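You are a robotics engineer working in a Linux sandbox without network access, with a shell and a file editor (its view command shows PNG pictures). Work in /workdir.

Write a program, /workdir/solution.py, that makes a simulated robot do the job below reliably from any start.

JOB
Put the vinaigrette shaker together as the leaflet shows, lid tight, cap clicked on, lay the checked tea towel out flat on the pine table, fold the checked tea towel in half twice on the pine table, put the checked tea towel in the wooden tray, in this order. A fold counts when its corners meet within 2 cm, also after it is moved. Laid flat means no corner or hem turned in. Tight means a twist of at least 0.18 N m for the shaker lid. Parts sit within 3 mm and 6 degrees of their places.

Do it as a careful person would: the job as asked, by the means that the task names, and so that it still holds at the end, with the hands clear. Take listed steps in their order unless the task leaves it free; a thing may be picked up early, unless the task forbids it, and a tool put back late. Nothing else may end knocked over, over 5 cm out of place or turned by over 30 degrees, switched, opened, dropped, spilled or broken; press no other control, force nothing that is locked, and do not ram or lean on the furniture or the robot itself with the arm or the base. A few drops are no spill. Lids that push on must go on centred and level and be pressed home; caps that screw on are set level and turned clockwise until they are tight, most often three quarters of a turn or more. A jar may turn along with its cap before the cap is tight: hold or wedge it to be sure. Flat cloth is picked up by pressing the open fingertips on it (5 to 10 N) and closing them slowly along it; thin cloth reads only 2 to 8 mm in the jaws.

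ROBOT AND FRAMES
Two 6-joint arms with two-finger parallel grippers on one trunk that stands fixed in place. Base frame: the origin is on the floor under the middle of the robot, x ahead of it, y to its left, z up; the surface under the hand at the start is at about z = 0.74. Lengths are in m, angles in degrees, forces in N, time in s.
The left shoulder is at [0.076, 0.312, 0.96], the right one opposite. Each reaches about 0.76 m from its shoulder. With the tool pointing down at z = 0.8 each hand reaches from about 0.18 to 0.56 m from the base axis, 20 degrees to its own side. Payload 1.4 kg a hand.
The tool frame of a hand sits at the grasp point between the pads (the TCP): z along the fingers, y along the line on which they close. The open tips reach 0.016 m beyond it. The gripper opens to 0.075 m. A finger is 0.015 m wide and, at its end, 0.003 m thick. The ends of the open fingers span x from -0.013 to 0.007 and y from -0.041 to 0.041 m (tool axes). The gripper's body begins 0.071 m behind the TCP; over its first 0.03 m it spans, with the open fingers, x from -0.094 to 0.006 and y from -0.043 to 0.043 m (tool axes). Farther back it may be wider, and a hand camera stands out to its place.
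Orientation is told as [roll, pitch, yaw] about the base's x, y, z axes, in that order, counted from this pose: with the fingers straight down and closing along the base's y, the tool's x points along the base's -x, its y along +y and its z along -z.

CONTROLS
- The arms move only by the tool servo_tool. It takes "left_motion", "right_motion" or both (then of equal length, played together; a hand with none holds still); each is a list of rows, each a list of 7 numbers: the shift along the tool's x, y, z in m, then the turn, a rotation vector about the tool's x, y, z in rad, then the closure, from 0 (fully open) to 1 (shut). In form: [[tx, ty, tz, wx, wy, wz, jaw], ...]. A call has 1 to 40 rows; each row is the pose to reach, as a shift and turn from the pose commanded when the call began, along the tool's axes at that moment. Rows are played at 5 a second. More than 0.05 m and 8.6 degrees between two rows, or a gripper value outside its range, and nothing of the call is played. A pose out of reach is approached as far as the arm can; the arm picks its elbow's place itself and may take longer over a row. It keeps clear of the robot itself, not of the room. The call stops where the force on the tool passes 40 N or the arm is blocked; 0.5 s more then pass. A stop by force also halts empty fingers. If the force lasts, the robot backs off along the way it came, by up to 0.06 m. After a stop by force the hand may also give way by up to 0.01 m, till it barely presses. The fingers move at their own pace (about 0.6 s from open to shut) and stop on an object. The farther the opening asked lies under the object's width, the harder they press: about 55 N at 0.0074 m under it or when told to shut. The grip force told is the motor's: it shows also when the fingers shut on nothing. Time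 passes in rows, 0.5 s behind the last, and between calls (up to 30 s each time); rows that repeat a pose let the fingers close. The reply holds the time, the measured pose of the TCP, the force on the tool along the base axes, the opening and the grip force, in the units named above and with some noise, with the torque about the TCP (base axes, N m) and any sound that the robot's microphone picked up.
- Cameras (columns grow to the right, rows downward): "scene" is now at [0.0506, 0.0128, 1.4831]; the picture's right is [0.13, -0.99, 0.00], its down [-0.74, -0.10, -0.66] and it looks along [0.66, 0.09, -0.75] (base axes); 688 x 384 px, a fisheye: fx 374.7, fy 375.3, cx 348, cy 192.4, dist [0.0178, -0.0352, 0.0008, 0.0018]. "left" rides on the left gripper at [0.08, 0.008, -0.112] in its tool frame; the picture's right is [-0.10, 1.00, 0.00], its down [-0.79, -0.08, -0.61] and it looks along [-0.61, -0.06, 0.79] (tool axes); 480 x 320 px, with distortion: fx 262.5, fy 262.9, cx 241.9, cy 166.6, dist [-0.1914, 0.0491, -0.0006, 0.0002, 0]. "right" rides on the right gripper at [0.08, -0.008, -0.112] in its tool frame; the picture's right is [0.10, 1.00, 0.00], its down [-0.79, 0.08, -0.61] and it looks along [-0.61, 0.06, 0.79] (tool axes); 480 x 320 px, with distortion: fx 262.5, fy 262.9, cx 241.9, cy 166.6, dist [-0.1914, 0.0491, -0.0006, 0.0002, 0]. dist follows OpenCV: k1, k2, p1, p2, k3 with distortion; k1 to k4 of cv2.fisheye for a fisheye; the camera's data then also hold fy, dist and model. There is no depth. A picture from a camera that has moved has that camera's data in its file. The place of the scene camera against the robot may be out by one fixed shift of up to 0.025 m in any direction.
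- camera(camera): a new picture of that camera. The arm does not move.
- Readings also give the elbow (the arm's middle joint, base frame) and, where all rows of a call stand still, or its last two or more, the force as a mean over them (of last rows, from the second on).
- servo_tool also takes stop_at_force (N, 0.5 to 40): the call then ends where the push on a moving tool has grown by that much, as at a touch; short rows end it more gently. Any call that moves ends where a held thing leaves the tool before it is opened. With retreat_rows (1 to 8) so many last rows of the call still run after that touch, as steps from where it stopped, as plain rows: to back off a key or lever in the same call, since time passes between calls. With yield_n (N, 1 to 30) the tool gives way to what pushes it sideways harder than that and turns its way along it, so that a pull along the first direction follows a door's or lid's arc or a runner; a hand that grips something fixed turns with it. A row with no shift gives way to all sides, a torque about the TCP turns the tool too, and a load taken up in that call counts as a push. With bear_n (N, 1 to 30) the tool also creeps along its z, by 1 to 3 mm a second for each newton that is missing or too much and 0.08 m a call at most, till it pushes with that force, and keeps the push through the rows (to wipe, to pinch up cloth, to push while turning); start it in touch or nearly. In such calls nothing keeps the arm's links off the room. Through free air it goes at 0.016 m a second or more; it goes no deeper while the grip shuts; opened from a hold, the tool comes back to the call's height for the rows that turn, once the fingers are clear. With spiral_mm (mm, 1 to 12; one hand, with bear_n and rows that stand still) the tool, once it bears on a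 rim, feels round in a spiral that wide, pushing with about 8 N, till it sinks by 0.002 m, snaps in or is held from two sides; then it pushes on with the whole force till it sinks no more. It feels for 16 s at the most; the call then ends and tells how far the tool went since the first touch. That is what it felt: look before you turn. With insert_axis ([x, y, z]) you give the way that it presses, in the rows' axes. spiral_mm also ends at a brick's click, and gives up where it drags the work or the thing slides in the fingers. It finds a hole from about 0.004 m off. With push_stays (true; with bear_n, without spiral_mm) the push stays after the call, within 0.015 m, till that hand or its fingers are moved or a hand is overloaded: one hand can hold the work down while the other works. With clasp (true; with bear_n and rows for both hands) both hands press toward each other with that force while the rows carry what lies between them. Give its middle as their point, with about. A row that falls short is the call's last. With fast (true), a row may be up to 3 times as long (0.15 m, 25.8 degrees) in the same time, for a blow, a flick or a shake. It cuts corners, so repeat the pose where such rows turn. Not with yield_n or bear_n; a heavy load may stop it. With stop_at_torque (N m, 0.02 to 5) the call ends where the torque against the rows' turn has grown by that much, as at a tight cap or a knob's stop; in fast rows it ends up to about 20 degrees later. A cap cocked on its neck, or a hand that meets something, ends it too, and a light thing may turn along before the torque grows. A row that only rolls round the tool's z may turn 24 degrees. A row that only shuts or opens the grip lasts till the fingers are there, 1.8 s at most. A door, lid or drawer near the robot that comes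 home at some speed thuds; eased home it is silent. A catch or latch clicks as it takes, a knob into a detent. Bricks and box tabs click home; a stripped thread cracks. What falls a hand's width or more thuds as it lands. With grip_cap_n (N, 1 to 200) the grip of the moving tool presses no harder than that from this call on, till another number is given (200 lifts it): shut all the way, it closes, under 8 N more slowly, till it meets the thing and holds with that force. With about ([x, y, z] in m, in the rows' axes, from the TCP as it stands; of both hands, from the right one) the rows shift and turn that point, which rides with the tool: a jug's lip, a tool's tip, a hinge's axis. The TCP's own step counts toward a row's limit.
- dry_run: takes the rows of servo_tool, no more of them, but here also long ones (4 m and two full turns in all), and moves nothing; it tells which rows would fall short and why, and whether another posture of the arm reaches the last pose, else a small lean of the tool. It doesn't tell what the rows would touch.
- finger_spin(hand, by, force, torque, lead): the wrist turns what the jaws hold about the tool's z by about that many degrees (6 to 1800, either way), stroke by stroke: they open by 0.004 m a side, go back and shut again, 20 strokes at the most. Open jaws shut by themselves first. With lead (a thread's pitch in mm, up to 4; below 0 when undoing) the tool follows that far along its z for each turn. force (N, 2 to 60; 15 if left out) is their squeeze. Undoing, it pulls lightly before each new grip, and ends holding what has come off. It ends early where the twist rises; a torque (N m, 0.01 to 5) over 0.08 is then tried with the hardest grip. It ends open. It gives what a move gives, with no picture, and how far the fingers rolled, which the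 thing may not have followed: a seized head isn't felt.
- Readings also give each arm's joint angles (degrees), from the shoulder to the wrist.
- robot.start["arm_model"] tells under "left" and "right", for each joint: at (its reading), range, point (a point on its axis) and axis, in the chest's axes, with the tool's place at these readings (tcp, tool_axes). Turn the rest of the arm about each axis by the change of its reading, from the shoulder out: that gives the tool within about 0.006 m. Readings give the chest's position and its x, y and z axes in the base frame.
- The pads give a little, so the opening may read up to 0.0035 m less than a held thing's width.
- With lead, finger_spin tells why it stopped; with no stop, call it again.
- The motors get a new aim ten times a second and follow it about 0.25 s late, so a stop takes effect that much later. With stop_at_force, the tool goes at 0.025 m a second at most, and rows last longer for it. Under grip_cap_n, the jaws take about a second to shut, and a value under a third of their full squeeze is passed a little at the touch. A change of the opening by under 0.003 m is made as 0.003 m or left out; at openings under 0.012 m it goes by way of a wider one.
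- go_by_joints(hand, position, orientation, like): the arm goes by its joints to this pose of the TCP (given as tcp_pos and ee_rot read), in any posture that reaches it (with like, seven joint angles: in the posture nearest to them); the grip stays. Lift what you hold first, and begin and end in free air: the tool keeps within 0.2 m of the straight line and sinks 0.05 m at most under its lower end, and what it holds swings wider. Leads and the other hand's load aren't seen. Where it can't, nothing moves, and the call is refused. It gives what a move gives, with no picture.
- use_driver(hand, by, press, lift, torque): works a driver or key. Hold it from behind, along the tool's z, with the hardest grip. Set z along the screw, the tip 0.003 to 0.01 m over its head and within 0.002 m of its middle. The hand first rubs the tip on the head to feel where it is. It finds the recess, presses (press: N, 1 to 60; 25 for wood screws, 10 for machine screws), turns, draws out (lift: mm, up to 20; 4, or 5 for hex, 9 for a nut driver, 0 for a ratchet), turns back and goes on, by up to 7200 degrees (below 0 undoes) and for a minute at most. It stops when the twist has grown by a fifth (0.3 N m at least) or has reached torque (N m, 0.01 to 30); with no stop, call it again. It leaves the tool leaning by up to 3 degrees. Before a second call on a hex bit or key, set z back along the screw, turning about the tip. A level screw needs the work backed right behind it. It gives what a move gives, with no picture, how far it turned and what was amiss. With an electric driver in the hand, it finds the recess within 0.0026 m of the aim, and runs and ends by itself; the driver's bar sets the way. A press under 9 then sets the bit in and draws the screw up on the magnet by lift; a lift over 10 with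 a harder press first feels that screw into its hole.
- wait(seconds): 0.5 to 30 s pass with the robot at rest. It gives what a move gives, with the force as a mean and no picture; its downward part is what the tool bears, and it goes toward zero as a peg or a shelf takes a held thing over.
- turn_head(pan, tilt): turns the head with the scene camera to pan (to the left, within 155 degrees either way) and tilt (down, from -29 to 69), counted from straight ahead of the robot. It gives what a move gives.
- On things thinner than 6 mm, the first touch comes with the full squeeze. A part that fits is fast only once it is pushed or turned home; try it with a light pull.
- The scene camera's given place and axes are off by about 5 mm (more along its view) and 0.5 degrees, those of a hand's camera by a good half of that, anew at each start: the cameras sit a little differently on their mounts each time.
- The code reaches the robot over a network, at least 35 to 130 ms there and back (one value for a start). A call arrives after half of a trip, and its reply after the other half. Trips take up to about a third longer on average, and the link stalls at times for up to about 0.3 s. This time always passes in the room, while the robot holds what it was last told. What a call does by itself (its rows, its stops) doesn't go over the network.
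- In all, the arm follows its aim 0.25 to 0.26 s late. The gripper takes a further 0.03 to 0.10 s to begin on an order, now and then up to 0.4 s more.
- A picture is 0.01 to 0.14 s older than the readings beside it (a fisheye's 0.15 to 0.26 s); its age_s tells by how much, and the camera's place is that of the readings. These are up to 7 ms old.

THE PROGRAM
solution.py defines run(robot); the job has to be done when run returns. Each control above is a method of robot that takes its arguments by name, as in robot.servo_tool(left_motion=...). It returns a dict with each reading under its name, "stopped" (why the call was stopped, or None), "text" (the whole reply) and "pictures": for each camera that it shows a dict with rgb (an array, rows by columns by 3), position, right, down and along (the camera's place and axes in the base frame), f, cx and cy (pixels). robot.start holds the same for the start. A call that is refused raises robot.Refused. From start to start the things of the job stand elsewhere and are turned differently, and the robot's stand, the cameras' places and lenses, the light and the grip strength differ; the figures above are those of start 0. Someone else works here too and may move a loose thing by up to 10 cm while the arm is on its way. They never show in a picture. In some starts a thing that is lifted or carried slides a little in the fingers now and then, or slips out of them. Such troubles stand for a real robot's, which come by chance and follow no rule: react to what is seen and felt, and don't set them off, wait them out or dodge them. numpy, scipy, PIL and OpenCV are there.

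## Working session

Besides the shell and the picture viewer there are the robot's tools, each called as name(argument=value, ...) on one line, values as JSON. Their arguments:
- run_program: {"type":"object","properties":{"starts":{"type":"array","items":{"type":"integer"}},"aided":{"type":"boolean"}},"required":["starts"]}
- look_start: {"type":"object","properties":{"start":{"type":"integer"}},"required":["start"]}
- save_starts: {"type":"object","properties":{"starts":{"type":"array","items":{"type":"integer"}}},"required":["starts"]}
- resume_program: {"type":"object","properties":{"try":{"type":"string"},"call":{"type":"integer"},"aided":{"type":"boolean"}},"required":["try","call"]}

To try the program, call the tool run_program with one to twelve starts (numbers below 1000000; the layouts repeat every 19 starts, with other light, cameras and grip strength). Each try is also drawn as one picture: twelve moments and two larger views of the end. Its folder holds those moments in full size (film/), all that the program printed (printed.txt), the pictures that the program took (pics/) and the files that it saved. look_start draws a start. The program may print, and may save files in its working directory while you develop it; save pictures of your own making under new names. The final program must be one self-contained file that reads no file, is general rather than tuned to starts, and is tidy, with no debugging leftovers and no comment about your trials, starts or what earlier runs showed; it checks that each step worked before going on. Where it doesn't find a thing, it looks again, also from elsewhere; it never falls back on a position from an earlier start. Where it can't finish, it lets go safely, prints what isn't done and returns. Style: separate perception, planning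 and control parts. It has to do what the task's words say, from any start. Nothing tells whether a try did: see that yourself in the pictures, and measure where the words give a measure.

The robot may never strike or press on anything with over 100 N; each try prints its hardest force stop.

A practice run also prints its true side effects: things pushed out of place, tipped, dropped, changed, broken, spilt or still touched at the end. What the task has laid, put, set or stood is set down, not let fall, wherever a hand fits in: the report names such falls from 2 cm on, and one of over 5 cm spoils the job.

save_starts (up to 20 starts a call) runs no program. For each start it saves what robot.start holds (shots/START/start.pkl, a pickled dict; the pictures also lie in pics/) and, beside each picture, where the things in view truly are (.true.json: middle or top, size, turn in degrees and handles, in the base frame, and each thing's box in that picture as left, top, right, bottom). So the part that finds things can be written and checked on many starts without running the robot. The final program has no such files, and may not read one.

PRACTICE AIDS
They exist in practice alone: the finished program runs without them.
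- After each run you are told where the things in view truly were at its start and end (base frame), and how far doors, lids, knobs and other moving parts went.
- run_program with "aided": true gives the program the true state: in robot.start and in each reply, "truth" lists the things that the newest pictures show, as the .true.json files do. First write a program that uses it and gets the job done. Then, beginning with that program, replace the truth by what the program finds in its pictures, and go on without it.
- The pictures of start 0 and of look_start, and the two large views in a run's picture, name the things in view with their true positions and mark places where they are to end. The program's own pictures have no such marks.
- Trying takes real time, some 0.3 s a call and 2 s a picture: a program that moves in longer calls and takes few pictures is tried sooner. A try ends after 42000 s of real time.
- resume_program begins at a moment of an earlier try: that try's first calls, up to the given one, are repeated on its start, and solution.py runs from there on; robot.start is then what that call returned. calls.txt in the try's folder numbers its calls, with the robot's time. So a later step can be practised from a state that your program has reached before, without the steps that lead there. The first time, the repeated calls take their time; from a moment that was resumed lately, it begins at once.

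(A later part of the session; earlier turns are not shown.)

```bash
cd /workdir/dev; cp /tmp/sol137.py ../solution.py; cat > /tmp/e.py <<'E'
from ed import *
# control
sub('40_control.py','rows = self._refined(rows)','rows = self._refined(rows, 3 if "fast" in options else 1)')
sub('40_control.py','''    def _refined(self, rows):
        """Splits rows that are longer than the servo takes."""''','''    def _refined(self, rows, stride):
        """Splits rows that are longer than `stride` times the servo's plain row."""''')
sub('40_control.py','np.ceil(sizes)).astype(int)','np.ceil(np.divide(sizes, stride))).astype(int)')
sub('40_control.py','''            for arm, track in batch.items():
                arm.aim, arm.course, step = track[-1]
                arm.goal, arm.gap, arm.load = step.q, step.gap, step.push
            if self._servo(list(batch), motions, options):
                return True
''','''            reply = self.call("servo_tool", **motions, **options)
            for arm, track in batch.items():
                arm.aim, arm.course, step = track[-1]
                arm.goal, arm.gap, arm.load = step.q, step.gap, step.push
            if self._ended_early(reply, batch, options):
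                return True
''')
sub('40_control.py','''    def _servo(self, arms, motions, options):
        reply = self.call("servo_tool", **motions, **options)
        stopped = reply["stopped"]''','''    @staticmethod
    def _ended_early(reply, arms, options=()):
        """Whether a stop that was asked for came. Any other early end is a trouble."""
        stopped = reply["stopped"]''')
sub('40_control.py','self._servo(list(goals), motions, {})','self._ended_early(self.call("servo_tool", **motions), goals)')
sub('40_control.py','self._servo(arms, motions, options)','self._ended_early(self.call("servo_tool", **motions, **options), arms)')
# planning
sub('32_cloth_planning.py','''def plan_carry(arms, ways):
    """The poses along {arm: [Station]}. The hands lean as far as reach and the room between them call for."""
    tracks, routes, count = subdivided(ways), {arm: [] for arm in ways}, len(ways)
''','''def plan_stations(arms, tracks):
    """A pose for each of {arm: [Station]}. The hands lean as far as reach and the room between them call for."""
    routes, count = {arm: [] for arm in tracks}, len(tracks)
''')
sub('32_cloth_planning.py','''def footing(layout''','''def plan_carry(arms, ways):
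    return plan_stations(arms, subdivided(ways))


def footing(layout''')
cut('32_cloth_planning.py','def laying(drop','def scooping','''def lowering(drop, top, drag=0.028):
    """The (distance from the end, height) stations, from the height `top` down, of hands that lay out cloth of the length `drop`.

    They go `drag` farther than the cloth is long, so that it stays taut.
    """
    return [(-drag * math.sqrt(height / drop) - draping(height, 0.4 * (drop - height)), height)
            for height in np.arange(top, 0.025, -0.025)] + [(0, 0.008)]


def laying(drop, run_in, doubt):
    """The same after a glide over `run_in`, through the heights at which the hem may touch, so that the table draws it out."""
    glide = [(-run_in, doubt + 0.03), (-run_in, doubt), (-0.1 * run_in, -doubt)]
    glide = [(ahead - drop, drop + height) for ahead, height in glide]
    return glide + [(max(ahead, glide[-1][0]), height) for ahead, height in lowering(drop, drop - doubt - 0.03)]


SWING = (0.16, 0.053), (0.098, 0.054), (0.05, 0.053), (0.079, 0.013), (0.075, -0.067), (0.103, -0.134), (0.164, -0.157)


def flinging(drop, short):
    """The same after a swing that drops the hem, `short` of its place, while it points outward."""
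    return [(ahead + short - drop, drop + height) for ahead, height in SWING] + lowering(drop, drop + SWING[-1][1] - 0.02)


''')
# towel
cut('60_towel.py','    def show(self, side):','    def open_out','''    def fling(self, ways, pull):
        """Takes the hands up to the start of {arm: [Station]}, through the swing at a station a row, and slowly on."""
        push = self.pull(pull)
        self.lift()
        self.carry({arm: way[:1] for arm, way in ways.items()}, hold=6, push=push)
        spy("hang")  #DBG
        routes = plan_stations(self.rig.arms, {arm: way[1:len(SWING)] for arm, way in ways.items()})
        with contextlib.suppress(Dropped):
            self.rig.play({arm: [Step(arm.joints_for(pose), arm.gap, push[arm]) for pose in route] for arm, route in routes.items()},
                          hold=0, free=False, fast=True)
        self.carry({arm: way[len(SWING):] for arm, way in ways.items()}, 0.016, push=push)

    def show(self, side, span):
        """Lays out the towel, which hangs doubled between the hands, so that the corner of one half shows."""
        way = [(side * (0.16 + ahead) - 0.008, height) for ahead, height in flinging(0.3, 0) if height > 0.06]
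        self.fling({arm: [self.station(arm, *station, span, 0) for station in way] for arm in self.rig.arms}, 1)
        cloth = self.survey()
        trace("shown", side, [(round(c.angle), c.sound, mm(norm(c.tip - fingertips(self.rig.right))), near_truth(c.tip, 0.03)) for c in cloth.corners if c.tip[0] * side < 0.4 * side])  #DBG
        return cloth

''')
sub('60_towel.py','''        for side in (self.AWAY, self.BACK):
            cloth, held = self.show(side), {arm: fingertips(arm) for arm in self.rig.arms}
            if self.span() < 0.5:
                break
            upper = upper_half(cloth, *held.values()) if side == self.AWAY else -upper
''','''        span = self.stretch((0, 0.35), 0) - 0.004
        for side in (self.AWAY, self.BACK) * 2:
            cloth, held = self.show(side, span), {arm: fingertips(arm) for arm in self.rig.arms}
            if span < 0.5:
                break
            upper = side == self.AWAY and upper_half(cloth, *held.values()) or -upper
''')
sub('60_towel.py','return self.lay_out(-side, 0.024)','return self.lay_out(-side)')
sub('60_towel.py','''    def stretch(self, station, trailing):''','''    def lift(self):
        self.carry({arm: [replace(station_of(arm), point=at_height(fingertips(arm), max(fingertips(arm)[2], TABLE + 0.12)))]
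                    for arm in self.rig.arms}, hold=0)

    def stretch(self, station, trailing):''')
sub('60_towel.py','''        self.carry({arm: [replace(station_of(arm), point=at_height(fingertips(arm), max(fingertips(arm)[2], TABLE + 0.12)))]
                    for arm in self.rig.arms}, hold=0)
        for wanted''','''        self.lift()
        for wanted''')
cut('60_towel.py','    def lay_out(self','        if pressing:','''    def lay_out(self, side):
        """Hangs the towel from the held corners and lays it out, again if its free end comes to lie turned in.

        The hands part as they open, so that no finger pushes slack into a hem. Beside the board they stay in the air.
        """
        arms, trailing, drop = self.rig.arms, -self.TRAILING * side, self.place.size[0] - self.HELD_INSET
        first = -side * self.place.size[0] / 2 - 0.012 * (side == self.BACK)
        short = max(self.place.centre[0] + first + 0.05 - self.depths[1], 0.02) * (side == self.BACK)
        *way, end = [(first + side * (drop + ahead), height) for ahead, height in flinging(drop, short)]
        span = self.stretch(way[0], trailing)
        ends = {arm: self.station(arm, *end, span, trailing) for arm in arms}
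        parting = {arm: heading(self.place.yaw + arm.side * (90 + trailing))
                   * np.clip(self.layout.tray.distance(ends[arm].point) - 0.035, 0, self.GATHERED / 2) for arm in arms}
        pressing = [arm for arm in arms if self.layout.board.distance(ends[arm].point) > 0.05]
        for arm in arms:
            ends[arm].point[2] += 0 if arm in pressing else BOARD_HEIGHT + 0.002
            ends[arm] = plan_landing(arms, arm, ends[arm], parting[arm], self.room)
        for _ in range(4):
            self.fling({arm: [replace(self.station(arm, *station, span, trailing), lean=ends[arm].lean) for station in way] + [ends[arm]]
                        for arm in arms}, self.PULL)
            tuck = self.survey().tuck([fingertips(arm) for arm in arms], [arm.chain.balls(arm.q) for arm in arms])
            trace("landed", mm(C() - (0, 0, TABLE)), "tuck", mm(min(tuck, 1)))  #DBG
            if tuck < (0.005 if side == self.BACK else 0.014):
                break
''')
E
PYTHONPATH=. python3 /tmp/e.py; grep -n "_servo\|laying(" src/*.py; cat src/62_folds.py src/64_stow.py
```

```text
src/32_cloth_planning.py:323:def laying(drop, run_in, doubt):
src/62_folds.py:35:        stations = laying(drop, 0.09, 0.015)


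class FirstFold(ClothHandler):
    """Halves the towel by lifting it along its middle, so that both halves hang, and laying it down again."""

    WAY, PULL, GAP = 84, 2.5, 0.043

    def take_middle(self, sheet, arm):
        """Pinches the middle of a long hem, and again if that leaves one half of it longer."""
        aside = 0
        for leeway in (0.007, 0.008, 0.012):
            inwards, sags = self.press_ridges(sheet, {arm: Ridge(vec(-arm.side * sheet.size[0] / 2, aside), 90 - 90 * arm.side)}, self.GAP)
            pressing = {arm: arm.target.raised(-0.004)}
            self.pinch(inwards, sags)
            imbalance = sheet.imbalance(self.glance(arm, fingertips(arm)), fingertips(arm))
            trace("balance", arm.name, mm(imbalance), arm.opening, level=0)  #DBG
            if abs(imbalance) < leeway and arm.opening < 0.006:
                return
            self.press(pressing, 7)
            self.smooth_out({arm: arm.target}, self.GAP)
            aside += 0.3 * imbalance
        raise Trouble("the towel is not to be taken at its middle")

    def lift(self, height):
        starts = {arm: station_of(arm) for arm in self.rig.arms}
        across = unit(at_height(starts[self.rig.left].point - starts[self.rig.right].point, 0))
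        for level, pace in ((0.03, 0.008), (height, 0.02)):
            self.carry({arm: [replace(start, point=at_height(start.point, TABLE + level + self.grips[arm].sag))]
                        for arm, start in starts.items()}, pace, hold=0, push={arm: across * arm.side * self.PULL for arm in starts})

    def lay(self, span, drop):
        """Lays both hanging halves out toward the board. The fingers point back at them, which makes up for the bend that the layers go through."""
        low, high = lane(self.layout)
        crease, along = vec(0.42, min(low + 0.39, high - 0.06, 0.06), TABLE), heading(self.WAY)
        stations = laying(drop, 0.09, 0.015)
        outward = {arm: heading(self.WAY + 90 * arm.side) for arm in self.rig.arms}
        ways = {arm: [self.grips[arm].station(crease + way * span / 2 + along * ahead + UP * height, bearing(-way), -along * 40)
                      for ahead, height in stations] for arm, way in outward.items()}
        push = {arm: way * self.PULL for arm, way in outward.items()}
        self.carry({arm: way[:1] for arm, way in ways.items()}, 0.02, hold=5, push=push)
        spy("hanging")  #DBG
        self.carry({arm: way[1:] for arm, way in ways.items()}, 0.012, push=push)
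        spy("down"); trace("lay1", fold_truth(0, True))  #DBG

    def leave_crease(self):
        """Lets go of the crease and wipes it over."""
        arms = self.rig.arms
        self.rig.relax(*arms)
        self.grips.clear()
        self.work_jaws({arm: arm.target for arm in arms}, 0.02, rows=4)
        self.carry({arm: [replace(station_of(arm), point=station_of(arm).point + heading(self.WAY) * 0.05)] for arm in arms}, 0.012)
        self.release(*arms, gap=0.02)
        park(self.rig)

    def fold(self, sheet):
        """Folds the flat sheet and returns the halved one."""
        for arm in self.rig.arms:
            self.take_middle(sheet, arm)
        span, drop = norm((fingertips(self.rig.left) - fingertips(self.rig.right))[:2]), sheet.half(1) - 0.022
        self.lift(drop + 0.045)
        self.lay(span, drop)
        self.leave_crease()
        return self.checked(0, HALVED, "the corners of the first fold do not meet")


class SecondFold(ClothHandler):
    """Halves the towel again: hangs it by its near end, lays the far end down and brings the held end over it.

    A pinch from above would shift the two loose layers against each other, so the right hand takes them by their faces.
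    """

    RUCK, BITE, FLAP = 0.115, 0.01, 0.02
    GATHERS, SCOOP_GAP = (0.02, 0.016, 0.016), 0.034
    PINCH_GAP, PINCHED, PINCH_INSET = 0.04, 0.044, 0.014
    TRAY_ROOM, PULL = 0.15, 2
    TILT, SETTLING = 0.011, vec(0.008, -0.002)

    def __init__(self, rig, layout, parts, phase=None):
        super().__init__(rig, layout, parts, phase)
        self.spots, self.tilt = {}, self.TILT

    def raise_ruck(self, sheet, gather):
        """Gathers a ruck across the sheet, near its end and clear of the tray. Returns the place of its mouth, if it opens."""
        (left, right), along = self.rig.arms, self.RUCK - sheet.size[0] / 2
        self.press_ridges(sheet, {right: Ridge(vec(along, -sheet.size[1] / 2), 90, 0.025, 13, 6),
                                  left: Ridge(vec(along, sheet.size[1] / 2), -90, 0.016, 10)}, 0.074)
        corner = sheet.corner(-1, -1).tip
        shift = vec(np.clip(0.23 - corner[0], 0.006, 0.03), max(lane(self.layout)[0] + 0.13 - corner[1], 0), 0)
        self.work_jaws({arm: arm.target.shifted(shift) for arm in self.rig.arms}, 0.074 - gather, rows=4 + round(norm(shift) / 0.008))
        guess = at_height(fingertips(right) - heading(sheet.yaw + 90) * 0.025, TABLE)
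        self.rig.straight({right: right.pose.raised(0.008)}, pace=0.006, hold=0)
        self.rig.straight({right: right.target.shifted(UP * 0.028 - heading(sheet.yaw + 90) * 0.02)}, pace=0.012, hold=3, gap=WIDEST)
        return find_mouth(self.rig.look(right), guess, sheet.yaw)

    def flap(self, yaw):
        """How far the corner that the right hand has reached under stands out from its fingertips: along the hems and across."""
        tips = fingertips(self.rig.right)
        cloth = self.glance(self.rig.right, tips)
        corner = cloth.tip_toward(heading(yaw + 205), tips, 0.1)
        if corner is None:
            raise Trouble("the towel is not where it was")
        trace("flap", mm(cloth.raised(corner.tip, tips[2] - 0.004) - tips), near_truth(tips, 0.1))  #DBG
        return rotation(-UP * yaw)[:2] @ (tips - cloth.raised(corner.tip, tips[2] - 0.004))

    def reach_under(self, mouth, yaw):
        """Slides a fingertip over the table into the ruck, aslant so that it does not dig in. Returns how high the table read."""
        right, along, across = self.rig.right, heading(yaw), heading(yaw + 90)
        start = scooping(mouth + along * 0.006 - across * 0.012, yaw, self.SCOOP_GAP)
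        self.rig.straight({right: start.shifted(UP * 0.03 - across * 0.01)}, hold=0)
        sag = self.press_on({right: start}, self.SCOOP_GAP, 4.5, 0.003)[right]
        astray = (right.pose.p - start.p) @ along
        trace("landed", mm(right.pose.p - start.p), right.force)  #DBG
        spy("mouth", right)  #DBG
        way = heading(yaw + 118 + np.clip(astray / 0.0003, -12, 18))
        for step, push in ((0, 0.8 * way - 2 * UP), (0.027, 1.5 * (way - UP))):
            self.rig.straight({right: right.pose.shifted(way * step / (way @ across))}, pace=0.005, least=2, push={right: push},
                              free=False, stop_at_force=15)
            trace("skim", mm(right.pose.p - start.p), right.force)  #DBG
        spy("in", right)  #DBG
        return sag

    def run_to_corners(self, mouth, sag, yaw):
        """Runs the finger along under the hems to their corners, and shuts the hand."""
        right, along, across = self.rig.right, heading(yaw), heading(yaw + 90)
        places = [mouth + across * inside - along * back + UP * (sag + height)
                  for inside, back, height in ((0.021, 0.016, 0.002), (0.023, self.RUCK - 0.045, 0.005))]
        self.rig.straight({right: scooping(places[0], yaw, self.SCOOP_GAP)}, pace=0.005, hold=0, free=False)
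        self.rig.straight({right: scooping(places[1], yaw, 0.018)}, pace=0.005, gap=0.018, hold=3)
        for _ in range(3):
            if (rest := self.flap(yaw)[0] - self.FLAP) < 0.005:
                break
            self.rig.straight({right: right.target.shifted((0.1 * across - along) * min(rest, 0.025))}, pace=0.005, hold=3)
        self.work_jaws({right: right.target.shifted(-right.target.R[:, 1] * 0.004)}, 0, rows=4)
        self.grips[right] = Grip(station_of(right), yaw, sag)

    def holds_both(self, yaw):
        """Lifts the corners a little, and tells whether no layer stays behind on the table."""
        right, pose = self.rig.right, self.rig.right.target
        self.rig.straight({right: pose.shifted(rotation(UP * yaw) @ vec(0.015, 0.01, 0.04))}, pace=0.01, hold=3)
        behind = self.flap(yaw)[1]
        trace("both?", mm(behind), right.opening, mm(np.sort(C()[:, 2] - TABLE)), level=0)  #DBG
        self.rig.straight({right: pose}, pace=0.01)
        return behind < 0.028

    def slip_out(self, yaw):
        right = self.rig.right
        self.grips.pop(right, None)
        self.work_jaws({right: right.target.raised(0.003)}, 0.014, rows=3)
        self.rig.straight({right: right.target.shifted(heading(yaw - 90) * 0.04 + UP * 0.009)}, pace=0.006, hold=0)

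    def pinch_crease(self, corner, yaw):
        """Takes the near end of the first crease with the left hand."""
        left = self.rig.left
        inside = heading(yaw) * (self.PINCHED - self.PINCH_GAP / 2) - heading(yaw + 90) * self.PINCH_INSET
        pose = plan_ridge(left, corner + inside, yaw - 90, self.room, self.PINCH_GAP, 10, 22)
        if pose is None:
            raise Trouble("the towel's edge is out of reach")
        self.rig.straight({left: overhead(left, pose, pose.p[2] + 0.065)}, hold=3, gap=WIDEST)
        seen = self.glance(left, corner).corner_toward(heading(yaw + 135), corner, 0.06)
        if seen is None:
            raise Trouble("the towel is not where it was")
        sags = self.press_on({left: pose.shifted(seen.tip - corner)}, self.PINCH_GAP, 9)
        self.level([left], self.PINCH_GAP)
        self.pinch({left: yaw}, sags)

    def sweep(self, corner, yaw, way, pace, hold=3):
        """Takes the held edge along a way of (distance from a corner, height, slope at which the cloth leaves it).

        While the cloth hangs, the left hand is higher by the `tilt`, which sets the slant of the crease.
        """
        (left, right), along, across = self.rig.arms, heading(yaw), heading(yaw + 90)
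        ways = {left: [], right: []}
        for (ahead, height, slope), arm in itertools.product(way, ways):
            inward = rotation(across * slope) @ along
            point = corner + along * ahead + UP * height + inward * self.spots[arm][0] + across * self.spots[arm][1]
            station = self.grips[arm].station(point + UP * self.tilt * slope / 90 * (arm is left), yaw)
            ways[arm].append(station.toward(Station(station.point, yaw - 90, heading(yaw + 85) * 70), slope / 90 * (arm is right)))
        self.carry(ways, pace, hold=hold, push={arm: across * arm.side * self.PULL for arm in ways})

    def lay_lower_half(self):
        """Hangs the towel and lays its far end out. Returns the corner of its loose hems and the bearing of these."""
        low, high = lane(self.layout)
        place = vec(0.31, min(low + self.TRAY_ROOM + 0.03, high - 0.27), TABLE)
        for _ in range(3):
            self.sweep(place, 0, [(-0.04, 0.385, 90)], 0.025, hold=5)
            spy("hanging"); trace("hangs", *uv(0))  #DBG
            self.sweep(place, 0, [(-0.035, 0.347, 90), (0.01, 0.323, 90), (0.12, 0.275, 90), (0.245, 0.18, 90), (0.2, 0.176, 90)], 0.016)
            cloth = self.survey()
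            ends = [cloth.corner_toward(heading(way)) for way in (135, -135)]
            trace("lower", [(e.sound, round(e.angle), mm(e.tip - place), near_truth(e.tip)) for e in ends if e])  #DBG
            if all(end and end.sound for end in ends) and abs(norm(ends[0].tip - ends[1].tip) - USUAL_TOWEL[1] / 2) < 0.02:
                return ends[1].tip, bearing(ends[0].tip - ends[1].tip) - 90
        raise Untidy("the towel's far end does not lie down flat")

    def lay_upper_half(self, corner, yaw, rise):
        """Lays the held end on the other. Returns the two lower corners, and how far the held ones are from where they should be."""
        right, axes = self.rig.right, rotation(UP * yaw)
        self.sweep(corner, yaw, folding_over(rise, self.SETTLING[0]), 0.012)
        held = fingertips(right) - axes @ vec(self.spots[right], 0)
        lower = self.glance(right, held).step(held, yaw)
        trace("over", terse(mm((rise, self.tilt)), mm(((held - lower.mean(0)) @ axes)[:2]), mm((lower[1] - lower[0]) @ axes)[:2], "drag", mm((lower.mean(0) - corner) @ axes)[:2]), fold_truth(yaw), level=0); keep("over", held, yaw)  #DBG
        return lower, ((held - lower.mean(0)) @ axes)[:2] - self.SETTLING

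    def double_over(self, corner, yaw):
        """Folds the held towel, and again with the crease elsewhere till the corners meet. Returns the lower ones and their hems' bearing."""
        rise, self.tilt = 0.005, self.TILT
        for leeway in (0.012, 0.012, 0.013, 0.015, 0.017, 0.02):
            self.sweep(corner, yaw, [(0, 0.06, 25), (0.04, 0.16, 90), (0.04, 0.27, 90)], 0.02, hold=0)
            corner, yaw = self.lay_lower_half()
            lower, miss = self.lay_upper_half(corner, yaw, rise)
            if norm(rotation(UP * yaw) @ vec(miss, 0) + lower.mean(0) - lower).max() < leeway:
                return lower, yaw
            rise, self.tilt = rise + np.clip(0.7 * miss[0], -0.012, 0.016), self.tilt + np.clip(0.6 * miss[1], -0.01, 0.01)
        raise Untidy("the corners of the second fold do not come to meet")

    def leave_end(self, yaw):
        """The left hand opens toward the edge, so that its ridge unfolds, and the right one slips out sideways."""
        left, right = self.rig.arms
        self.rig.relax(left, right)
        self.grips.clear()
        self.slip_out(yaw)
        self.work_jaws({left: left.target.shifted(-heading(yaw) * self.PINCH_GAP / 2)}, self.PINCH_GAP, rows=6)
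        self.release(left, right, gap=self.PINCH_GAP)
        park(self.rig)

    def take_corners(self, sheet, mouth):
        """Takes the two near corners with the right hand, by way of a ruck's mouth. Tells whether it has both."""
        left, right = self.rig.arms
        self.run_to_corners(mouth, self.reach_under(mouth, sheet.yaw), sheet.yaw)
        self.rig.relax(left)
        self.rig.straight({left: left.target.raised(0.04)}, pace=0.012, hold=0)
        if right.opening > self.EMPTY:
            self.spots = {right: (self.flap(sheet.yaw)[0], self.BITE), left: (self.PINCHED, 2 * sheet.half(1) - self.PINCH_INSET)}
            if self.holds_both(sheet.yaw):
                return True
        self.slip_out(sheet.yaw)
        return False

    def take_end(self, sheet):
        """Takes the near end with both hands. Returns the place of its loose corners and the bearing of their hems."""
        left = self.rig.left
        for gather in self.GATHERS:
            mouth, axes = self.raise_ruck(sheet, gather), rotation(UP * sheet.yaw)
            if mouth is not None and self.take_corners(sheet, mouth):
                self.pinch_crease(at_height(fingertips(left), TABLE) + axes @ vec(0.015 - self.RUCK, 0.016, 0), sheet.yaw)
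                mark(f"held{ncall()}", self); keep("spots", list(self.spots.values()), sheet.yaw)  #DBG
                return at_height(fingertips(left), TABLE) - axes @ vec(self.PINCH_GAP / 2, self.spots[left][1], 0), sheet.yaw
            trace("TROUBLE not both", mouth is None, level=0)  #DBG
            self.rig.relax(left)
            self.release(*self.rig.arms, gap=WIDEST)
            park(self.rig)
            sheet = self.checked(0, HALVED, "the first fold has come apart")
        raise Untidy("the towel's corners are not to be taken together")

    def fold(self, sheet):
        """Folds the halved sheet and returns the quartered one, with its axis running from the corners to the new crease."""
        lower, yaw = self.double_over(*self.take_end(sheet))
        self.leave_end(yaw)
        sheet = self.checked(yaw, QUARTERED, "the second fold is askew")
        self.check_corners(sheet, "the corners of the second fold do not meet", lower)
        return sheet


class Stower(ClothHandler):
    """Moves the folded towel into the tray without letting it hang. The sheet's axis runs from its corners to its crease."""

    ROOM, NEAREST, BITE, LIFT = 0.12, 0.295, 0.02, 0.05

    def slide(self, start, goal, thickness=0.0):
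        """Presses on a flat thing and slides it from one Slab to another."""
        arm, poses = plan_slide(self.rig.arms, start, goal, thickness, self.room)
        self.rig.follow({arm: [overhead(arm, poses[0]), poses[0].raised(0.025)]}, gap=0.008)
        self.press({arm: poses[0]}, 8)
        for first in (1, 3, 5):
            push = arm.load + UP * np.clip(0.6 * (arm.force[2] - 7), -3, 3)
            self.rig.follow({arm: [pose.raised(0.004) for pose in poses[first:first + 2]]}, pace=0.012, push={arm: push}, free=False)
            trace("slid", arm.force, mm(arm.pose.p - arm.target.p)); spy("sliding"); trace("sl", fold_truth(start.yaw + wrap(goal.yaw - start.yaw) * (first + 1) / 6))  #DBG
        self.rig.relax(arm)
        self.release(arm, gap=0.008)
        park(self.rig, arm)

    def square_up(self, sheet):
        """Brings the towel to lie beside the tray, with its crease toward it. It is turned on a wide arc, so that it is never pushed."""
        self.layout.follow_tray(self.rig.look())
        tray = self.layout.tray
        x, y, _ = tray.at(0, TRAY_SIZE[1] / 2 + self.ROOM + sheet.half(0))
        place = Slab(vec(max(x, self.NEAREST), y), tray.yaw - 90, QUARTERED)
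        for leeway in (1, 1, 1, 1.3, 1.6, 2):
            now = Slab(sheet.at(0, 0)[:2], sheet.yaw, QUARTERED)
            trace("square", mm(now.centre - place.centre), round(place.yaw - now.yaw), fold_truth(sheet.yaw))  #DBG
            if max(abs(place.yaw - now.yaw) / 9, norm(place.centre - now.centre) / 0.022) < leeway:
                return sheet
            self.slide(now, replace(place, centre=vec(self.NEAREST, y)) if abs(place.yaw - now.yaw) > 55 else place)
            sheet = self.measure(0.25 * now.yaw + 0.75 * place.yaw)
        raise Trouble("the folded towel does not slide into place")

    def take_crease(self, sheet):
        """Slides a finger under the middle of the crease and shuts the hand. Tells whether it holds all four layers."""
        right, inward, edge = self.rig.right, -heading(sheet.yaw), sheet.at(sheet.size[0] / 2, 0)
        way = rotation(UP * 25) @ inward
        start = scooping(edge - way * 0.025 + inward * 0.01, sheet.yaw + 90, 0.04)
        self.rig.travel(right, start.raised(0.04), hold=0)
        sag = self.press_on({right: start}, 0.04, 4.5, 0.005)[right]
        spy("edge", right)  #DBG
        for step, push in ((0, 0.8 * way - 2 * UP), (0.03, 1.5 * (way - UP))):
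            self.rig.straight({right: right.pose.shifted(way * step)}, pace=0.005, least=2, push={right: push}, free=False, stop_at_force=15)
        spy("under", right); trace("under", mm((right.pose.p - start.p) @ inward - 0.013), fold_truth(sheet.yaw), mm(C().mean(0)))  #DBG
        self.rig.straight({right: right.pose.raised(0.003)}, least=2, free=False)
        self.work_jaws({right: right.target.shifted(-right.target.R[:, 1] * 0.01)}, 0, rows=4)
        self.grips[right] = Grip(station_of(right), sheet.yaw + 180, sag)
        spy("shut", right); trace("shut", right.opening, fold_truth(sheet.yaw), level=0)  #DBG
        return right.opening > 0.002

    def leave_crease(self):
        right = self.rig.right
        self.grips.clear()
        self.work_jaws({right: right.target}, 0.022, rows=4)
        self.rig.straight({right: right.target.backed(0.035)}, pace=0.006, hold=0)
        self.release(right, gap=0.022)
        park(self.rig, right)

    def draw_in(self):
        """Draws the towel low over the tray's wall."""
        right, tray, wall = self.rig.right, self.layout.tray, TRAY_SIZE[1] / 2
        way = [(wall + self.ROOM - 0.01, 0.028), (wall + 0.07, self.LIFT), (wall, self.LIFT), (0.05, self.LIFT), (0, 0.9 * self.LIFT),
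               (self.BITE + 0.02 - wall, 0.03)]
        self.carry({right: [self.grips[right].station(tray.at(0.005, across, TABLE + height), tray.yaw + 90, heading(tray.yaw - 90) * 10)
                            for across, height in way]}, 0.01)

    def stow(self, sheet):
        for _ in range(3):
            sheet = self.square_up(sheet)
            mark(f"turned{ncall()}", self)  #DBG
            if self.take_crease(sheet):
                break
            self.leave_crease()
            sheet = Sheet(self.survey(), sheet.yaw)
        else:
            raise Trouble("the folded towel is not to be taken by its crease")
        self.draw_in()
        self.leave_crease()
        sheet = self.checked(self.layout.tray.yaw - 90, QUARTERED, "the folds have come apart on the way into the tray")
        trace("in tray", mm(self.layout.tray.distance(sheet.cloth.contour).max()), level=0)  #DBG
        if self.layout.tray.distance(sheet.cloth.contour).max() > 0.008:
            raise Untidy("the towel hangs over the tray's wall")
        self.check_corners(sheet, "the corners have parted on the way into the tray")

    def restore_board(self):
        """Slides the board back if the towel has dragged it along."""
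        home = self.layout.board
        for _ in range(3):
            board = find_board(self.rig.look())
            turn = board and wrap(home.yaw - board.yaw, 180)
            if board is None or norm(board.centre - home.centre) < 0.035 and abs(turn) < 20:
                return
            self.slide(board, replace(home, yaw=board.yaw + turn), BOARD_HEIGHT)
```

```bash
cd /workdir/dev; grep -n "def fold_truth" -A10 dbg.py; for s in 207 209 210 211 213 216 217; do echo == $s; grep -hE "^\[[0-9]+\] (over|checked|corners|TROUBLE|flat |lower|balance|both)" ../runs/137_start$s/trace.txt | cut -c1-190; done
```

```text
114:def fold_truth(way,half=False):
115-    c=C()[LAYERS]; c=np.c_[c@np.array([heading(way),heading(way+90)]).T,c[:,2]-TABLE]
116-    if not c[:,:2].any(): return ''
117-    if half: return terse('near',mm((c[3]-c[2])[:2]),'far',mm((c[0]-c[1])[:2]),'z',mm(c[:,2]))
118-    return terse(mm((c[1:]-c[0])[:,:2]),'z',mm(c[:,2]),'max',mm(norm(c[:,None]-c).max()))
== 207
[56] lowered [-0.879  0.559 -4.554] [-0.55  0.23  5.66]
[80] lowered [ 6.044  2.452 -0.791] [-1.08  0.36  4.31]
[111] lowered [-0.49   1.056 -0.613] [ 1.26 -0.3   7.21]
[141] lowered [ 0.679 -1.058 13.117] [0.02 0.87 6.27]
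[149] lowered [-0.218 -0.321  2.545] [-0.24  1.11  7.63]
[230] lowered [-0.327  0.482  2.375] [1.11 0.39 6.14]
[262] lowered [-1.289  0.38  -0.248] [1.18 0.08 7.65]
[384] flat 780 [1 10 10 1] [493 354 494 354] [610 605] 0.99 0.752
[398] balance left 0 0.0022
[414] balance right 0 0.0019
[448] checked 983 [[362 359] [250 249]] 5 1 near [-3 -1] far [15 -19] z [6 1 2 4]
[483] both? 1 0.0026 [1, 6, 62, 66]
[504] lower [(np.True_, 86, [16, 213, 0], {}), (False, 116, [31, -33, 0], {0: [-8, -1, 1], 1: [-8, 28, 15]})]
[508] lower [(np.True_, 87, [16, 209, 0], {}), (False, 121, [33, -35, 0], {0: [-8, -1, 1], 1: [-10, 27, 16]})]
[512] lower [(np.True_, 92, [12, 208, 0], {}), (False, 119, [32, -36, 0], {0: [-8, -1, 1], 1: [-11, 27, 16]})]
[512] TROUBLE 1121 the towel's far end does not lie down flat ['double_over', 'lay_lower_half']
== 209
[54] lowered [ 0.282 -0.271 -1.288] [ 0.93 -1.34  6.4 ]
[86] lowered [ 3.295 -1.2   11.288] [ 0.3  -0.62  5.23]
[103] lowered [ 0.794 -0.055 -7.51 ] [ 0.52 -0.73  5.9 ]
[137] lowered [0.035 1.181 2.854] [0.61 0.33 6.51]
[217] lowered [-0.371  0.601  2.606] [1.62 0.29 6.1 ]
[248] lowered [-0.292  0.577 -4.053] [1.19 0.1  5.21]
[552] flat 1185 [1 5 6 4] [497 351 494 354] [609 607] 0.99 0.753
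[568] balance left 1 0.0024
[582] balance right 0 0.0022
[596] checked 1287 [[362 360] [249 249]] 6 -8 near [-6 1] far [-4 -6] z [3 1 1 7]
[632] both? -3 0.0024 [1, 3, 62, 75]
[652] lower [(np.True_, 80, [0, 195, 0], {}), (np.True_, 93, [20, -54, 0], {0: [4, 2, 5], 1: [-5, 10, 9]})]
[654] over [5 11] [31 -8] [-10 17] drag [-24 15] [[-7 10] [29 -5] [26 2]] z [4 9 25 39] max 46
[659] lower [(np.True_, 86, [-7, 198, 0], {}), (np.True_, 93, [20, -49, 0], {0: [4, 1, 5], 1: [-4, 7, 9]})]
[661] over [21 8] [25 4] [-11 15] drag [-16 12] [[-5 8] [26 5] [23 12]] z [5 9 27 42] max 45
[666] lower [(np.True_, 84, [28, 236, 0], {}), (np.True_, 96, [28, -11, 0], {0: [4, 0, 5], 1: [-4, 5, 9]})]
[668] over [33 11] [29 -1] [-9 11] drag [-16 10] [[-7 5] [25 1] [26 6]] z [5 8 28 44] max 49
[673] lower [(np.True_, 93, [8, 209, 0], {}), (np.True_, 95, [25, -36, 0], {0: [2, 0, 7], 1: [-2, 2, 9]})]
[675] over [47 12] [22 5] [-14 13] drag [-10 8] [[-5 3] [24 6] [27 15]] z [7 9 25 43] max 48
[677] TROUBLE 1516 the arm fell short of its way ['double_over', 'lay_lower_half', 'sweep']
[687] checked 1564 [[155 172] [246 244]] 41 -6 near [4 -3] far [32 -5] z [4 3 6 14]
== 210
[52] lowered [ 0.667 -1.235  1.266] [ 1.6  -0.33  6.38]
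[82] lowered [1.023 0.343 6.838] [ 1.11 -1.72  7.71]
[98] lowered [ 0.318  0.255 -5.524] [ 0.85 -0.49  5.48]
[122] TROUBLE 245 stopped in row 6 (left hand): the held thing left  ['bring', 'carry', 'travel']
[160] lowered [-0.696  0.763  0.53 ] [-0.14  0.13  6.26]
[186] lowered [ 3.757  3.671 -3.991] [-0.38 -0.37  4.22]
[230] lowered [0.445 1.929 2.75 ] [0.09 0.08 7.99]
[310] lowered [0.276 0.157 3.106] [1.12 0.36 4.55]
[334] TROUBLE 670 stopped in row 6 (left hand): the held thing left  ['bring', 'carry', 'travel']
[373] lowered [-0.838  0.109  8.788] [ 0.96 -0.71  5.74]
[378] lowered [-1.669  1.395  8.882] [3.05 0.64 9.09]
[384] lowered [-1.39   0.84   8.594] [2.43 0.67 8.39]
[390] lowered [-1.28   0.063  8.701] [ 0.85 -0.14  6.28]
[397] lowered [-1.003  1.555  8.703] [1.93 0.16 6.7 ]
[397] TROUBLE 793 the cap catches on the rim ['slip_on']
[411] lowered [  0.235   0.528 -12.361] [ 0.15 -0.86  5.03]
[442] lowered [-0.153 -0.21  10.432] [1.41 0.02 6.77]
[450] lowered [-0.697  0.969 10.337] [1.69 0.02 7.5 ]
[456] lowered [-0.5    1.229 10.12 ] [2.42 0.37 9.08]
[462] lowered [-0.289  0.349 10.128] [ 0.99 -0.02  6.61]
[469] lowered [ 0.69   0.829 10.132] [1.33 0.   6.3 ]
[469] TROUBLE 926 the cap catches on the rim ['slip_on']
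[483] lowered [  2.258  -0.941 -11.03 ] [ 0.05 -0.75  6.06]
[518] lowered [-1.731  0.525  9.379] [1.1  0.47 6.9 ]
[527] lowered [-0.578  0.085  9.688] [1.37 0.47 7.35]
[532] lowered [0.13  1.349 9.56 ] [2.47 0.81 8.57]
[539] lowered [0.331 0.26  9.69 ] [1.82 0.63 7.01]
[546] lowered [-1.399  0.667  9.693] [2.2  0.65 7.84]
[546] TROUBLE 1074 the cap catches on the rim ['slip_on']
[561] lowered [ -0.538   1.139 -10.392] [-0.36 -0.84  4.72]
[673] flat 1342 [7 8 3 8] [492 352 498 353] [612 604] 0.99 0.759
[684] balance left 2 0.0022
[697] balance right 1 0.0021
[711] checked 1427 [[363 364] [249 250]] 5 -7 near [-2 0] far [-9 -4] z [8 1 4 9]
[746] both? -8 0.0029 [1, 8, 64, 68]
[766] lower [(np.True_, 95, [3, 225, 0], {}), (np.True_, 91, [2, -6, 0], {2: [3, -2, 3], 3: [9, 1, 1]})]
[768] over [5 11] [13 13] [-1 1] drag [-5 5] [[-6 -2] [8 9] [8 7]] z [1 3 35 40] max 41
[773] lower [(np.True_, 100, [14, 234, 0], {}), (np.True_, 89, [6, 3, 0], {2: [4, -1, 3], 3: [9, 2, 1]})]
[775] over [9 20] [19 6] [-1 1] drag [-6 6] [[-5 -3] [16 1] [15 -1]] z [1 2 30 35] max 39
[780] lower [(np.True_, 101, [21, 244, 0], {}), (np.True_, 91, [5, 7, 0], {2: [4, -2, 3], 3: [9, 0, 1]})]
[782] over [16 25] [21 5] [-1 1] drag [-8 6] [[-4 -2] [18 1] [19 -2]] z [1 3 30 36] max 40
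== 211
[59] lowered [ 1.195  0.551 -4.082] [-1.2  -0.5   8.16]
[84] lowered [-1.576  1.125 -1.083] [-0.91 -0.27  4.57]
[113] lowered [0.951 1.861 0.143] [ 0.13 -0.89  5.4 ]
[149] lowered [0.903 1.444 1.267] [ 0.18 -0.63  6.76]
[231] lowered [ 0.4   -0.124  1.985] [1.27 0.73 6.17]
[263] lowered [-1.066  0.102 -0.839] [1.2  0.36 7.14]
[292] TROUBLE 590 the right hand has no hold on the towel ['trail', 'carry', 'check_grips']
[449] flat 956 [3 6 8 1] [489 355 497 351] [609 604] 0.99 0.752
[462] balance left 4 0.0024
[476] balance right 2 0.002
[511] checked 1140 [[362 361] [250 249]] 6 1 near [2 0] far [-2 1] z [5 3 1 3]
[528] TROUBLE not both True
[534] checked 1186 [[364 362] [249 249]] 7 2 near [3 1] far [-2 2] z [5 3 1 3]
[575] both? -13 0.0025 [4, 5, 59, 61]
[594] lower [(np.True_, 92, [24, 228, 0], {}), (np.True_, 77, [16, -14, 0], {0: [13, 4, 1], 1: [6, 1, 1]})]
[596] over [5 11] [23 1] [-1 1] drag [-10 6] [[-8 -3] [13 -1] [18 -1]] z [1 1 26 29] max 38
[601] lower [(np.True_, 85, [24, 234, 0], {}), (np.True_, 74, [15, -8, 0], {0: [15, 2, 2], 1: [6, 0, 2]})]
[603] over [15 13] [21 1] [-2 1] drag [-7 6] [[-9 -1] [10 2] [15 2]] z [1 3 25 29] max 35
[608] lower [(np.True_, 90, [27, 237, 0], {}), (np.True_, 90, [22, -7, 0], {0: [4, 7, 2], 1: [3, 2, 3]})]
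[610] over [24 15] [22 1] [-1 1] drag [-8 6] [[-2 -6] [18 -3] [23 -4]] z [1 3 25 29] max 36
[615] lower [(np.True_, 89, [31, 239, 0], {}), (np.True_, 86, [24, -5, 0], {0: [4, 6, 2], 1: [3, 0, 3]})]
[617] over [34 17] [19 2] [-1 1] drag [-6 6] [[-2 -5] [16 -2] [20 -2]] z [1 3 26 30] max 35
[626] checked 1431 [[173 176] [252 254]] 11 -3 [[-2 -6] [13 -8] [11 -6]] z [2 3 4 5] max 15
[630] corners [[-6 -4] [-7 -3] [5 -6] [-5 -3] [-6 -2]] 13
[681] checked 1550 [[186 184] [252 252]] 8 -96 [[0 -5] [3 -8] [5 -7]] z [6 7 8 10] max 9
[685] corners [[57 -37] [2 -7] [52 -8]] 63
[685] TROUBLE 1562 the corners have parted on the way into the tray ['check_corners', 'judge']
== 213
[57] lowered [ 0.809  1.481 -1.572] [-0.24 -1.3   6.59]
[81] lowered [5.122 4.343 5.801] [-0.98 -1.49  5.4 ]
[113] lowered [-0.32   1.121 -1.409] [ 0.64 -0.28  5.75]
[144] lowered [ 2.001 -1.835 13.872] [-0.57  0.56  6.26]
[153] lowered [-1.427  1.669  3.86 ] [0.25 0.29 5.69]
[237] lowered [-0.607  0.106  4.001] [ 0.64 -0.76  5.06]
[269] lowered [-0.837  1.243 -2.284] [ 1.39 -0.35  6.49]
[455] flat 950 [1 2 1 1] [494 353 497 355] [613 606] 0.99 0.749
[468] balance left 8 0.0022
[488] balance left 1 0.002
[501] balance right 1 0.0022
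[535] checked 1173 [[370 368] [249 248]] 16 5 near [12 -13] far [6 0] z [1 5 5 1]
[575] both? 9 0.0026 [1, 4, 52, 67]
[594] lower [(np.True_, 87, [10, 246, 0], {}), (np.True_, 91, [14, 3, 0], {0: [3, -2, 1], 1: [3, 0, 3]})]
[596] over [5 11] [3 15] [-1 2] drag [5 -1] [[1 2] [8 19] [21 16]] z [1 3 17 34] max 42
[601] lower [(np.True_, 86, [23, 250, 0], {}), (np.True_, 85, [16, 5, 0], {0: [6, 1, 1], 1: [5, -1, 2]})]
[603] over [2 21] [10 5] [-1 0] drag [1 2] [[-1 -2] [13 8] [26 4]] z [1 3 17 35] max 43
[612] checked 1350 [[181 178] [251 251]] 5 2 [[-2 -2] [4 9] [13 5]] z [1 2 7 7] max 17
[616] corners [[-6 -1] [-7 0] [-6 0] [0 -23] [-1 -23]] 25
[667] checked 1464 [[194 190] [254 260]] 10 -93 [[-1 -3] [-2 9] [1 5]] z [6 7 11 12] max 13
[671] corners [[6 -4] [5 -2] [7 5]] 9
== 216
[52] lowered [-0.13  -1.117 -0.736] [0.21 0.03 5.46]
[80] lowered [-0.101  0.141  7.622] [ 0.41 -0.56  5.85]
[113] lowered [-0.348  2.132  2.999] [-0.07 -0.18  5.46]
[194] lowered [-0.347  0.548  2.091] [0.87 0.3  5.64]
[227] lowered [-0.607  1.144 -4.12 ] [ 1.37 -0.24  7.62]
[421] flat 905 [2 2 18 1] [491 351 485 354] [611 593] 0.98 0.758
[435] balance left -1 0.0021
[450] balance right -4 0.0021
[484] checked 1090 [[364 361] [249 250]] 7 -6 near [3 -4] far [5 -6] z [3 1 1 5]
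[521] both? 7 0.0028 [1, 4, 46, 58]
[539] lower [(np.True_, 82, [10, 250, 0], {}), (np.True_, 98, [-1, 8, 0], {0: [10, -2, 5], 1: [2, 5, 7]})]
[541] over [5 11] [8 -3] [-11 10] drag [1 5] [[-8 7] [5 10] [11 9]] z [1 3 6 21] max 26
[550] checked 1232 [[199 196] [249 255]] 11 -3 [[-8 7] [4 10] [8 8]] z [2 3 7 14] max 19
[554] corners [[-1 0] [-11 8] [4 8] [-1 2] [-12 12]] 16
[606] checked 1352 [[200 178] [250 261]] 19 -107 [[-5 6] [8 11] [13 9]] z [8 11 12 16] max 19
[610] corners [[7 -1] [-1 6] [17 10]] 19
== 217
[55] lowered [ 0.447  1.336 -2.306] [-0.47 -0.54  4.37]
[83] lowered [ 6.063 -1.325  8.003] [-1.6   0.02  5.45]
[113] lowered [0.739 0.412 7.1  ] [ 0.89 -1.4   7.15]
[148] lowered [0.542 0.748 2.277] [-0.3   0.3   6.73]
[230] lowered [0.797 0.593 2.811] [ 0.95 -0.22  6.41]
[263] lowered [ 0.14   1.308 -3.353] [1.45 0.07 6.09]
[434] TROUBLE 932 a pose is out of the right arm's reach ['pat', 'relax', 'follow']
[439] flat 943 [1 1 9 8] [494 353 489 350] [613 596] 0.99 0.749
[453] balance left 1 0.0023
[468] balance right 0 0.0021
[502] checked 1136 [[363 361] [249 252]] 5 -2 near [11 7] far [1 0] z [6 5 1 11]
[537] both? 6 0.0025 [5, 6, 49, 58]
[555] lower [(np.True_, 85, [28, 224, 0], {}), (np.True_, 88, [34, -16, 0], {0: [3, 12, 2], 1: [2, 0, 1]})]
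[557] over [5 11] [17 18] [-1 1] drag [-6 2] [[-1 -12] [10 3] [17 10]] z [2 1 21 28] max 39
[562] lower [(np.True_, 84, [35, 239, 0], {}), (np.True_, 99, [46, -10, 0], {0: [-3, 14, 2], 1: [1, 1, 1]})]
[564] over [11 21] [16 16] [-1 1] drag [-5 5] [[2 -12] [16 0] [21 8]] z [2 1 20 27] max 38
[569] lower [(np.True_, 82, [39, 246, 0], {}), (np.True_, 107, [50, 0, 0], {0: [-8, 17, 1], 1: [-1, 1, 1]})]
[571] over [16 31] [10 12] [-8 15] drag [1 11] [[6 -14] [8 1] [13 8]] z [1 1 22 29] max 37
[576] lower [(np.True_, 87, [52, 255, 0], {}), (np.True_, 109, [48, 12, 0], {0: [-8, 19, 1], 1: [-3, 2, 1]})]
[578] over [18 39] [3 17] [-1 1] drag [7 5] [[6 -16] [7 -3] [12 5]] z [1 1 22 30] max 36
[583] lower [(np.True_, 85, [62, 260, 0], {}), (np.True_, 102, [52, 19, 0], {0: [-6, 19, 1], 1: [-1, 1, 1]})]
[585] over [14 49] [5 17] [-1 1] drag [7 6] [[5 -16] [7 -3] [11 5]] z [1 1 22 31] max 37
[590] lower [(np.True_, 86, [81, 271, 0], {}), (np.True_, 94, [54, 30, 0], {0: [-1, 19, 1], 1: [0, 2, 1]})]
[592] over [12 59] [-3 11] [-1 1] drag [14 7] [[4 -16] [-1 -9] [2 -2]] z [1 1 21 30] max 32
[601] checked 1433 [[187 189] [262 270]] 28 -10 [[4 -13] [-34 26] [-26 28]] z [1 1 1 14] max 55
[605] corners [[2 -13] [-37 27] [-31 26] [6 -25] [5 -24]] 68
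[605] TROUBLE 1444 the corners of the second fold do not meet ['check_corners', 'judge']
```

```bash
cd /workdir/dev; cat > a9.py <<'E'
from env import *
for a in sys.argv[1:]:
    r,ns=a.split(':'); L=load_log(r.replace('_','_start'),False); lo,hi=map(int,ns.split('-')); print(a)
    for k in range(lo,hi+1):
        c=L['calls'][k-1]; p=c[2]
        if c[0]!='camera': print(k,p['time'],*[terse(mm(p[h+'_tcp_pos']),np.round(p[h+'_force']).astype(int).tolist(),mm(p[h+'_opening'])) for h in ('left','right')],(p.get('stopped') or '')[:40])
E
python3 a9.py 137_213:601-611 137_217:590-600 137_211:615-625 137_216:539-549
```

```text
137_213:601-611
602 1330.0 [370 64 769] [2 -7 0] 3 [366 -155 768] [3 5 -1] 3 
604 1331.7 [366 64 770] [2 -6 -1] 3 [366 -155 769] [1 5 -1] 3 
605 1333.5 [362 83 768] [1 -2 0] 3 [362 -168 769] [2 0 -1] 14 
606 1335.6 [361 83 768] [1 -1 -2] 3 [370 -210 778] [1 0 -1] 14 
607 1338.0 [334 88 766] [2 -2 -2] 39 [371 -210 778] [0 0 -1] 14 
608 1340.1 [334 88 766] [2 -1 -2] 39 [369 -203 783] [1 -1 -1] 40 
609 1341.9 [339 82 819] [1 1 -2] 39 [364 -203 828] [0 1 -1] 40 
610 1343.7 [342 119 937] [0 -1 -2] 39 [364 -236 929] [-1 1 -2] 40 
611 1349.5 [188 518 1015] [1 1 2] 73 [195 -495 994] [2 -2 2] 74 
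137_217:590-600
591 1413.3 [437 81 776] [3 -8 -1] 2 [397 -136 769] [4 5 -1] 2 
593 1415.0 [433 95 786] [2 -6 0] 2 [408 -121 780] [-1 3 -1] 2 
594 1416.8 [438 115 786] [3 -3 -1] 2 [402 -124 780] [-1 0 -2] 14 
595 1419.2 [438 115 786] [3 -3 -1] 2 [392 -177 778] [3 0 -2] 14 
596 1421.6 [408 121 784] [3 -1 -1] 40 [391 -177 778] [3 0 -2] 14 
597 1424.0 [408 121 784] [4 -1 -1] 40 [390 -178 779] [3 1 -1] 40 
598 1425.8 [409 117 834] [0 0 -1] 40 [401 -178 831] [0 1 -2] 40 
599 1427.4 [419 128 937] [-1 -1 -2] 40 [399 -216 930] [1 1 -1] 40 
600 1433.4 [196 504 998] [1 2 2] 75 [196 -506 995] [2 -2 2] 74 
137_211:615-625
616 1411.1 [395 165 768] [2 -4 0] 2 [367 -62 770] [-2 2 2] 2 
618 1412.9 [396 163 769] [2 -1 -1] 2 [371 -57 775] [0 0 -1] 2 
619 1414.7 [396 163 769] [2 -3 -2] 2 [370 -57 775] [1 0 -1] 14 
620 1416.8 [396 163 769] [3 -1 0] 2 [364 -100 779] [3 0 -2] 14 
621 1419.2 [376 166 768] [3 0 0] 40 [364 -101 779] [3 1 -2] 14 
622 1421.6 [376 166 768] [3 -1 -2] 40 [363 -101 780] [2 0 -2] 40 
623 1423.4 [372 168 816] [1 1 -2] 40 [368 -100 830] [0 1 0] 40 
624 1425.2 [370 204 936] [-1 0 -2] 40 [365 -142 932] [0 1 -2] 40 
625 1431.1 [195 503 1008] [2 2 2] 74 [198 -506 987] [1 -2 1] 75 
137_216:539-549
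540 1212.4 [371 145 768] [2 -2 -1] 2 [346 -86 766] [-1 0 2] 3 
542 1214.1 [372 146 767] [2 -2 0] 2 [349 -83 767] [0 0 -1] 3 
543 1215.9 [372 147 768] [2 -1 -1] 2 [346 -84 769] [1 1 -2] 14 
544 1218.1 [372 147 768] [2 -1 -1] 2 [340 -126 777] [1 1 -2] 14 
545 1220.5 [350 147 766] [2 -1 -1] 40 [340 -126 777] [3 1 -2] 14 
546 1222.7 [350 146 766] [1 0 -1] 40 [340 -126 777] [3 1 -1] 40 
547 1224.5 [347 149 816] [0 1 -1] 40 [341 -126 828] [0 1 -2] 40 
548 1226.3 [351 192 937] [0 0 -1] 40 [340 -164 931] [0 1 -2] 40 
549 1232.1 [188 510 1006] [2 2 1] 74 [201 -492 993] [2 -1 1] 74 
```

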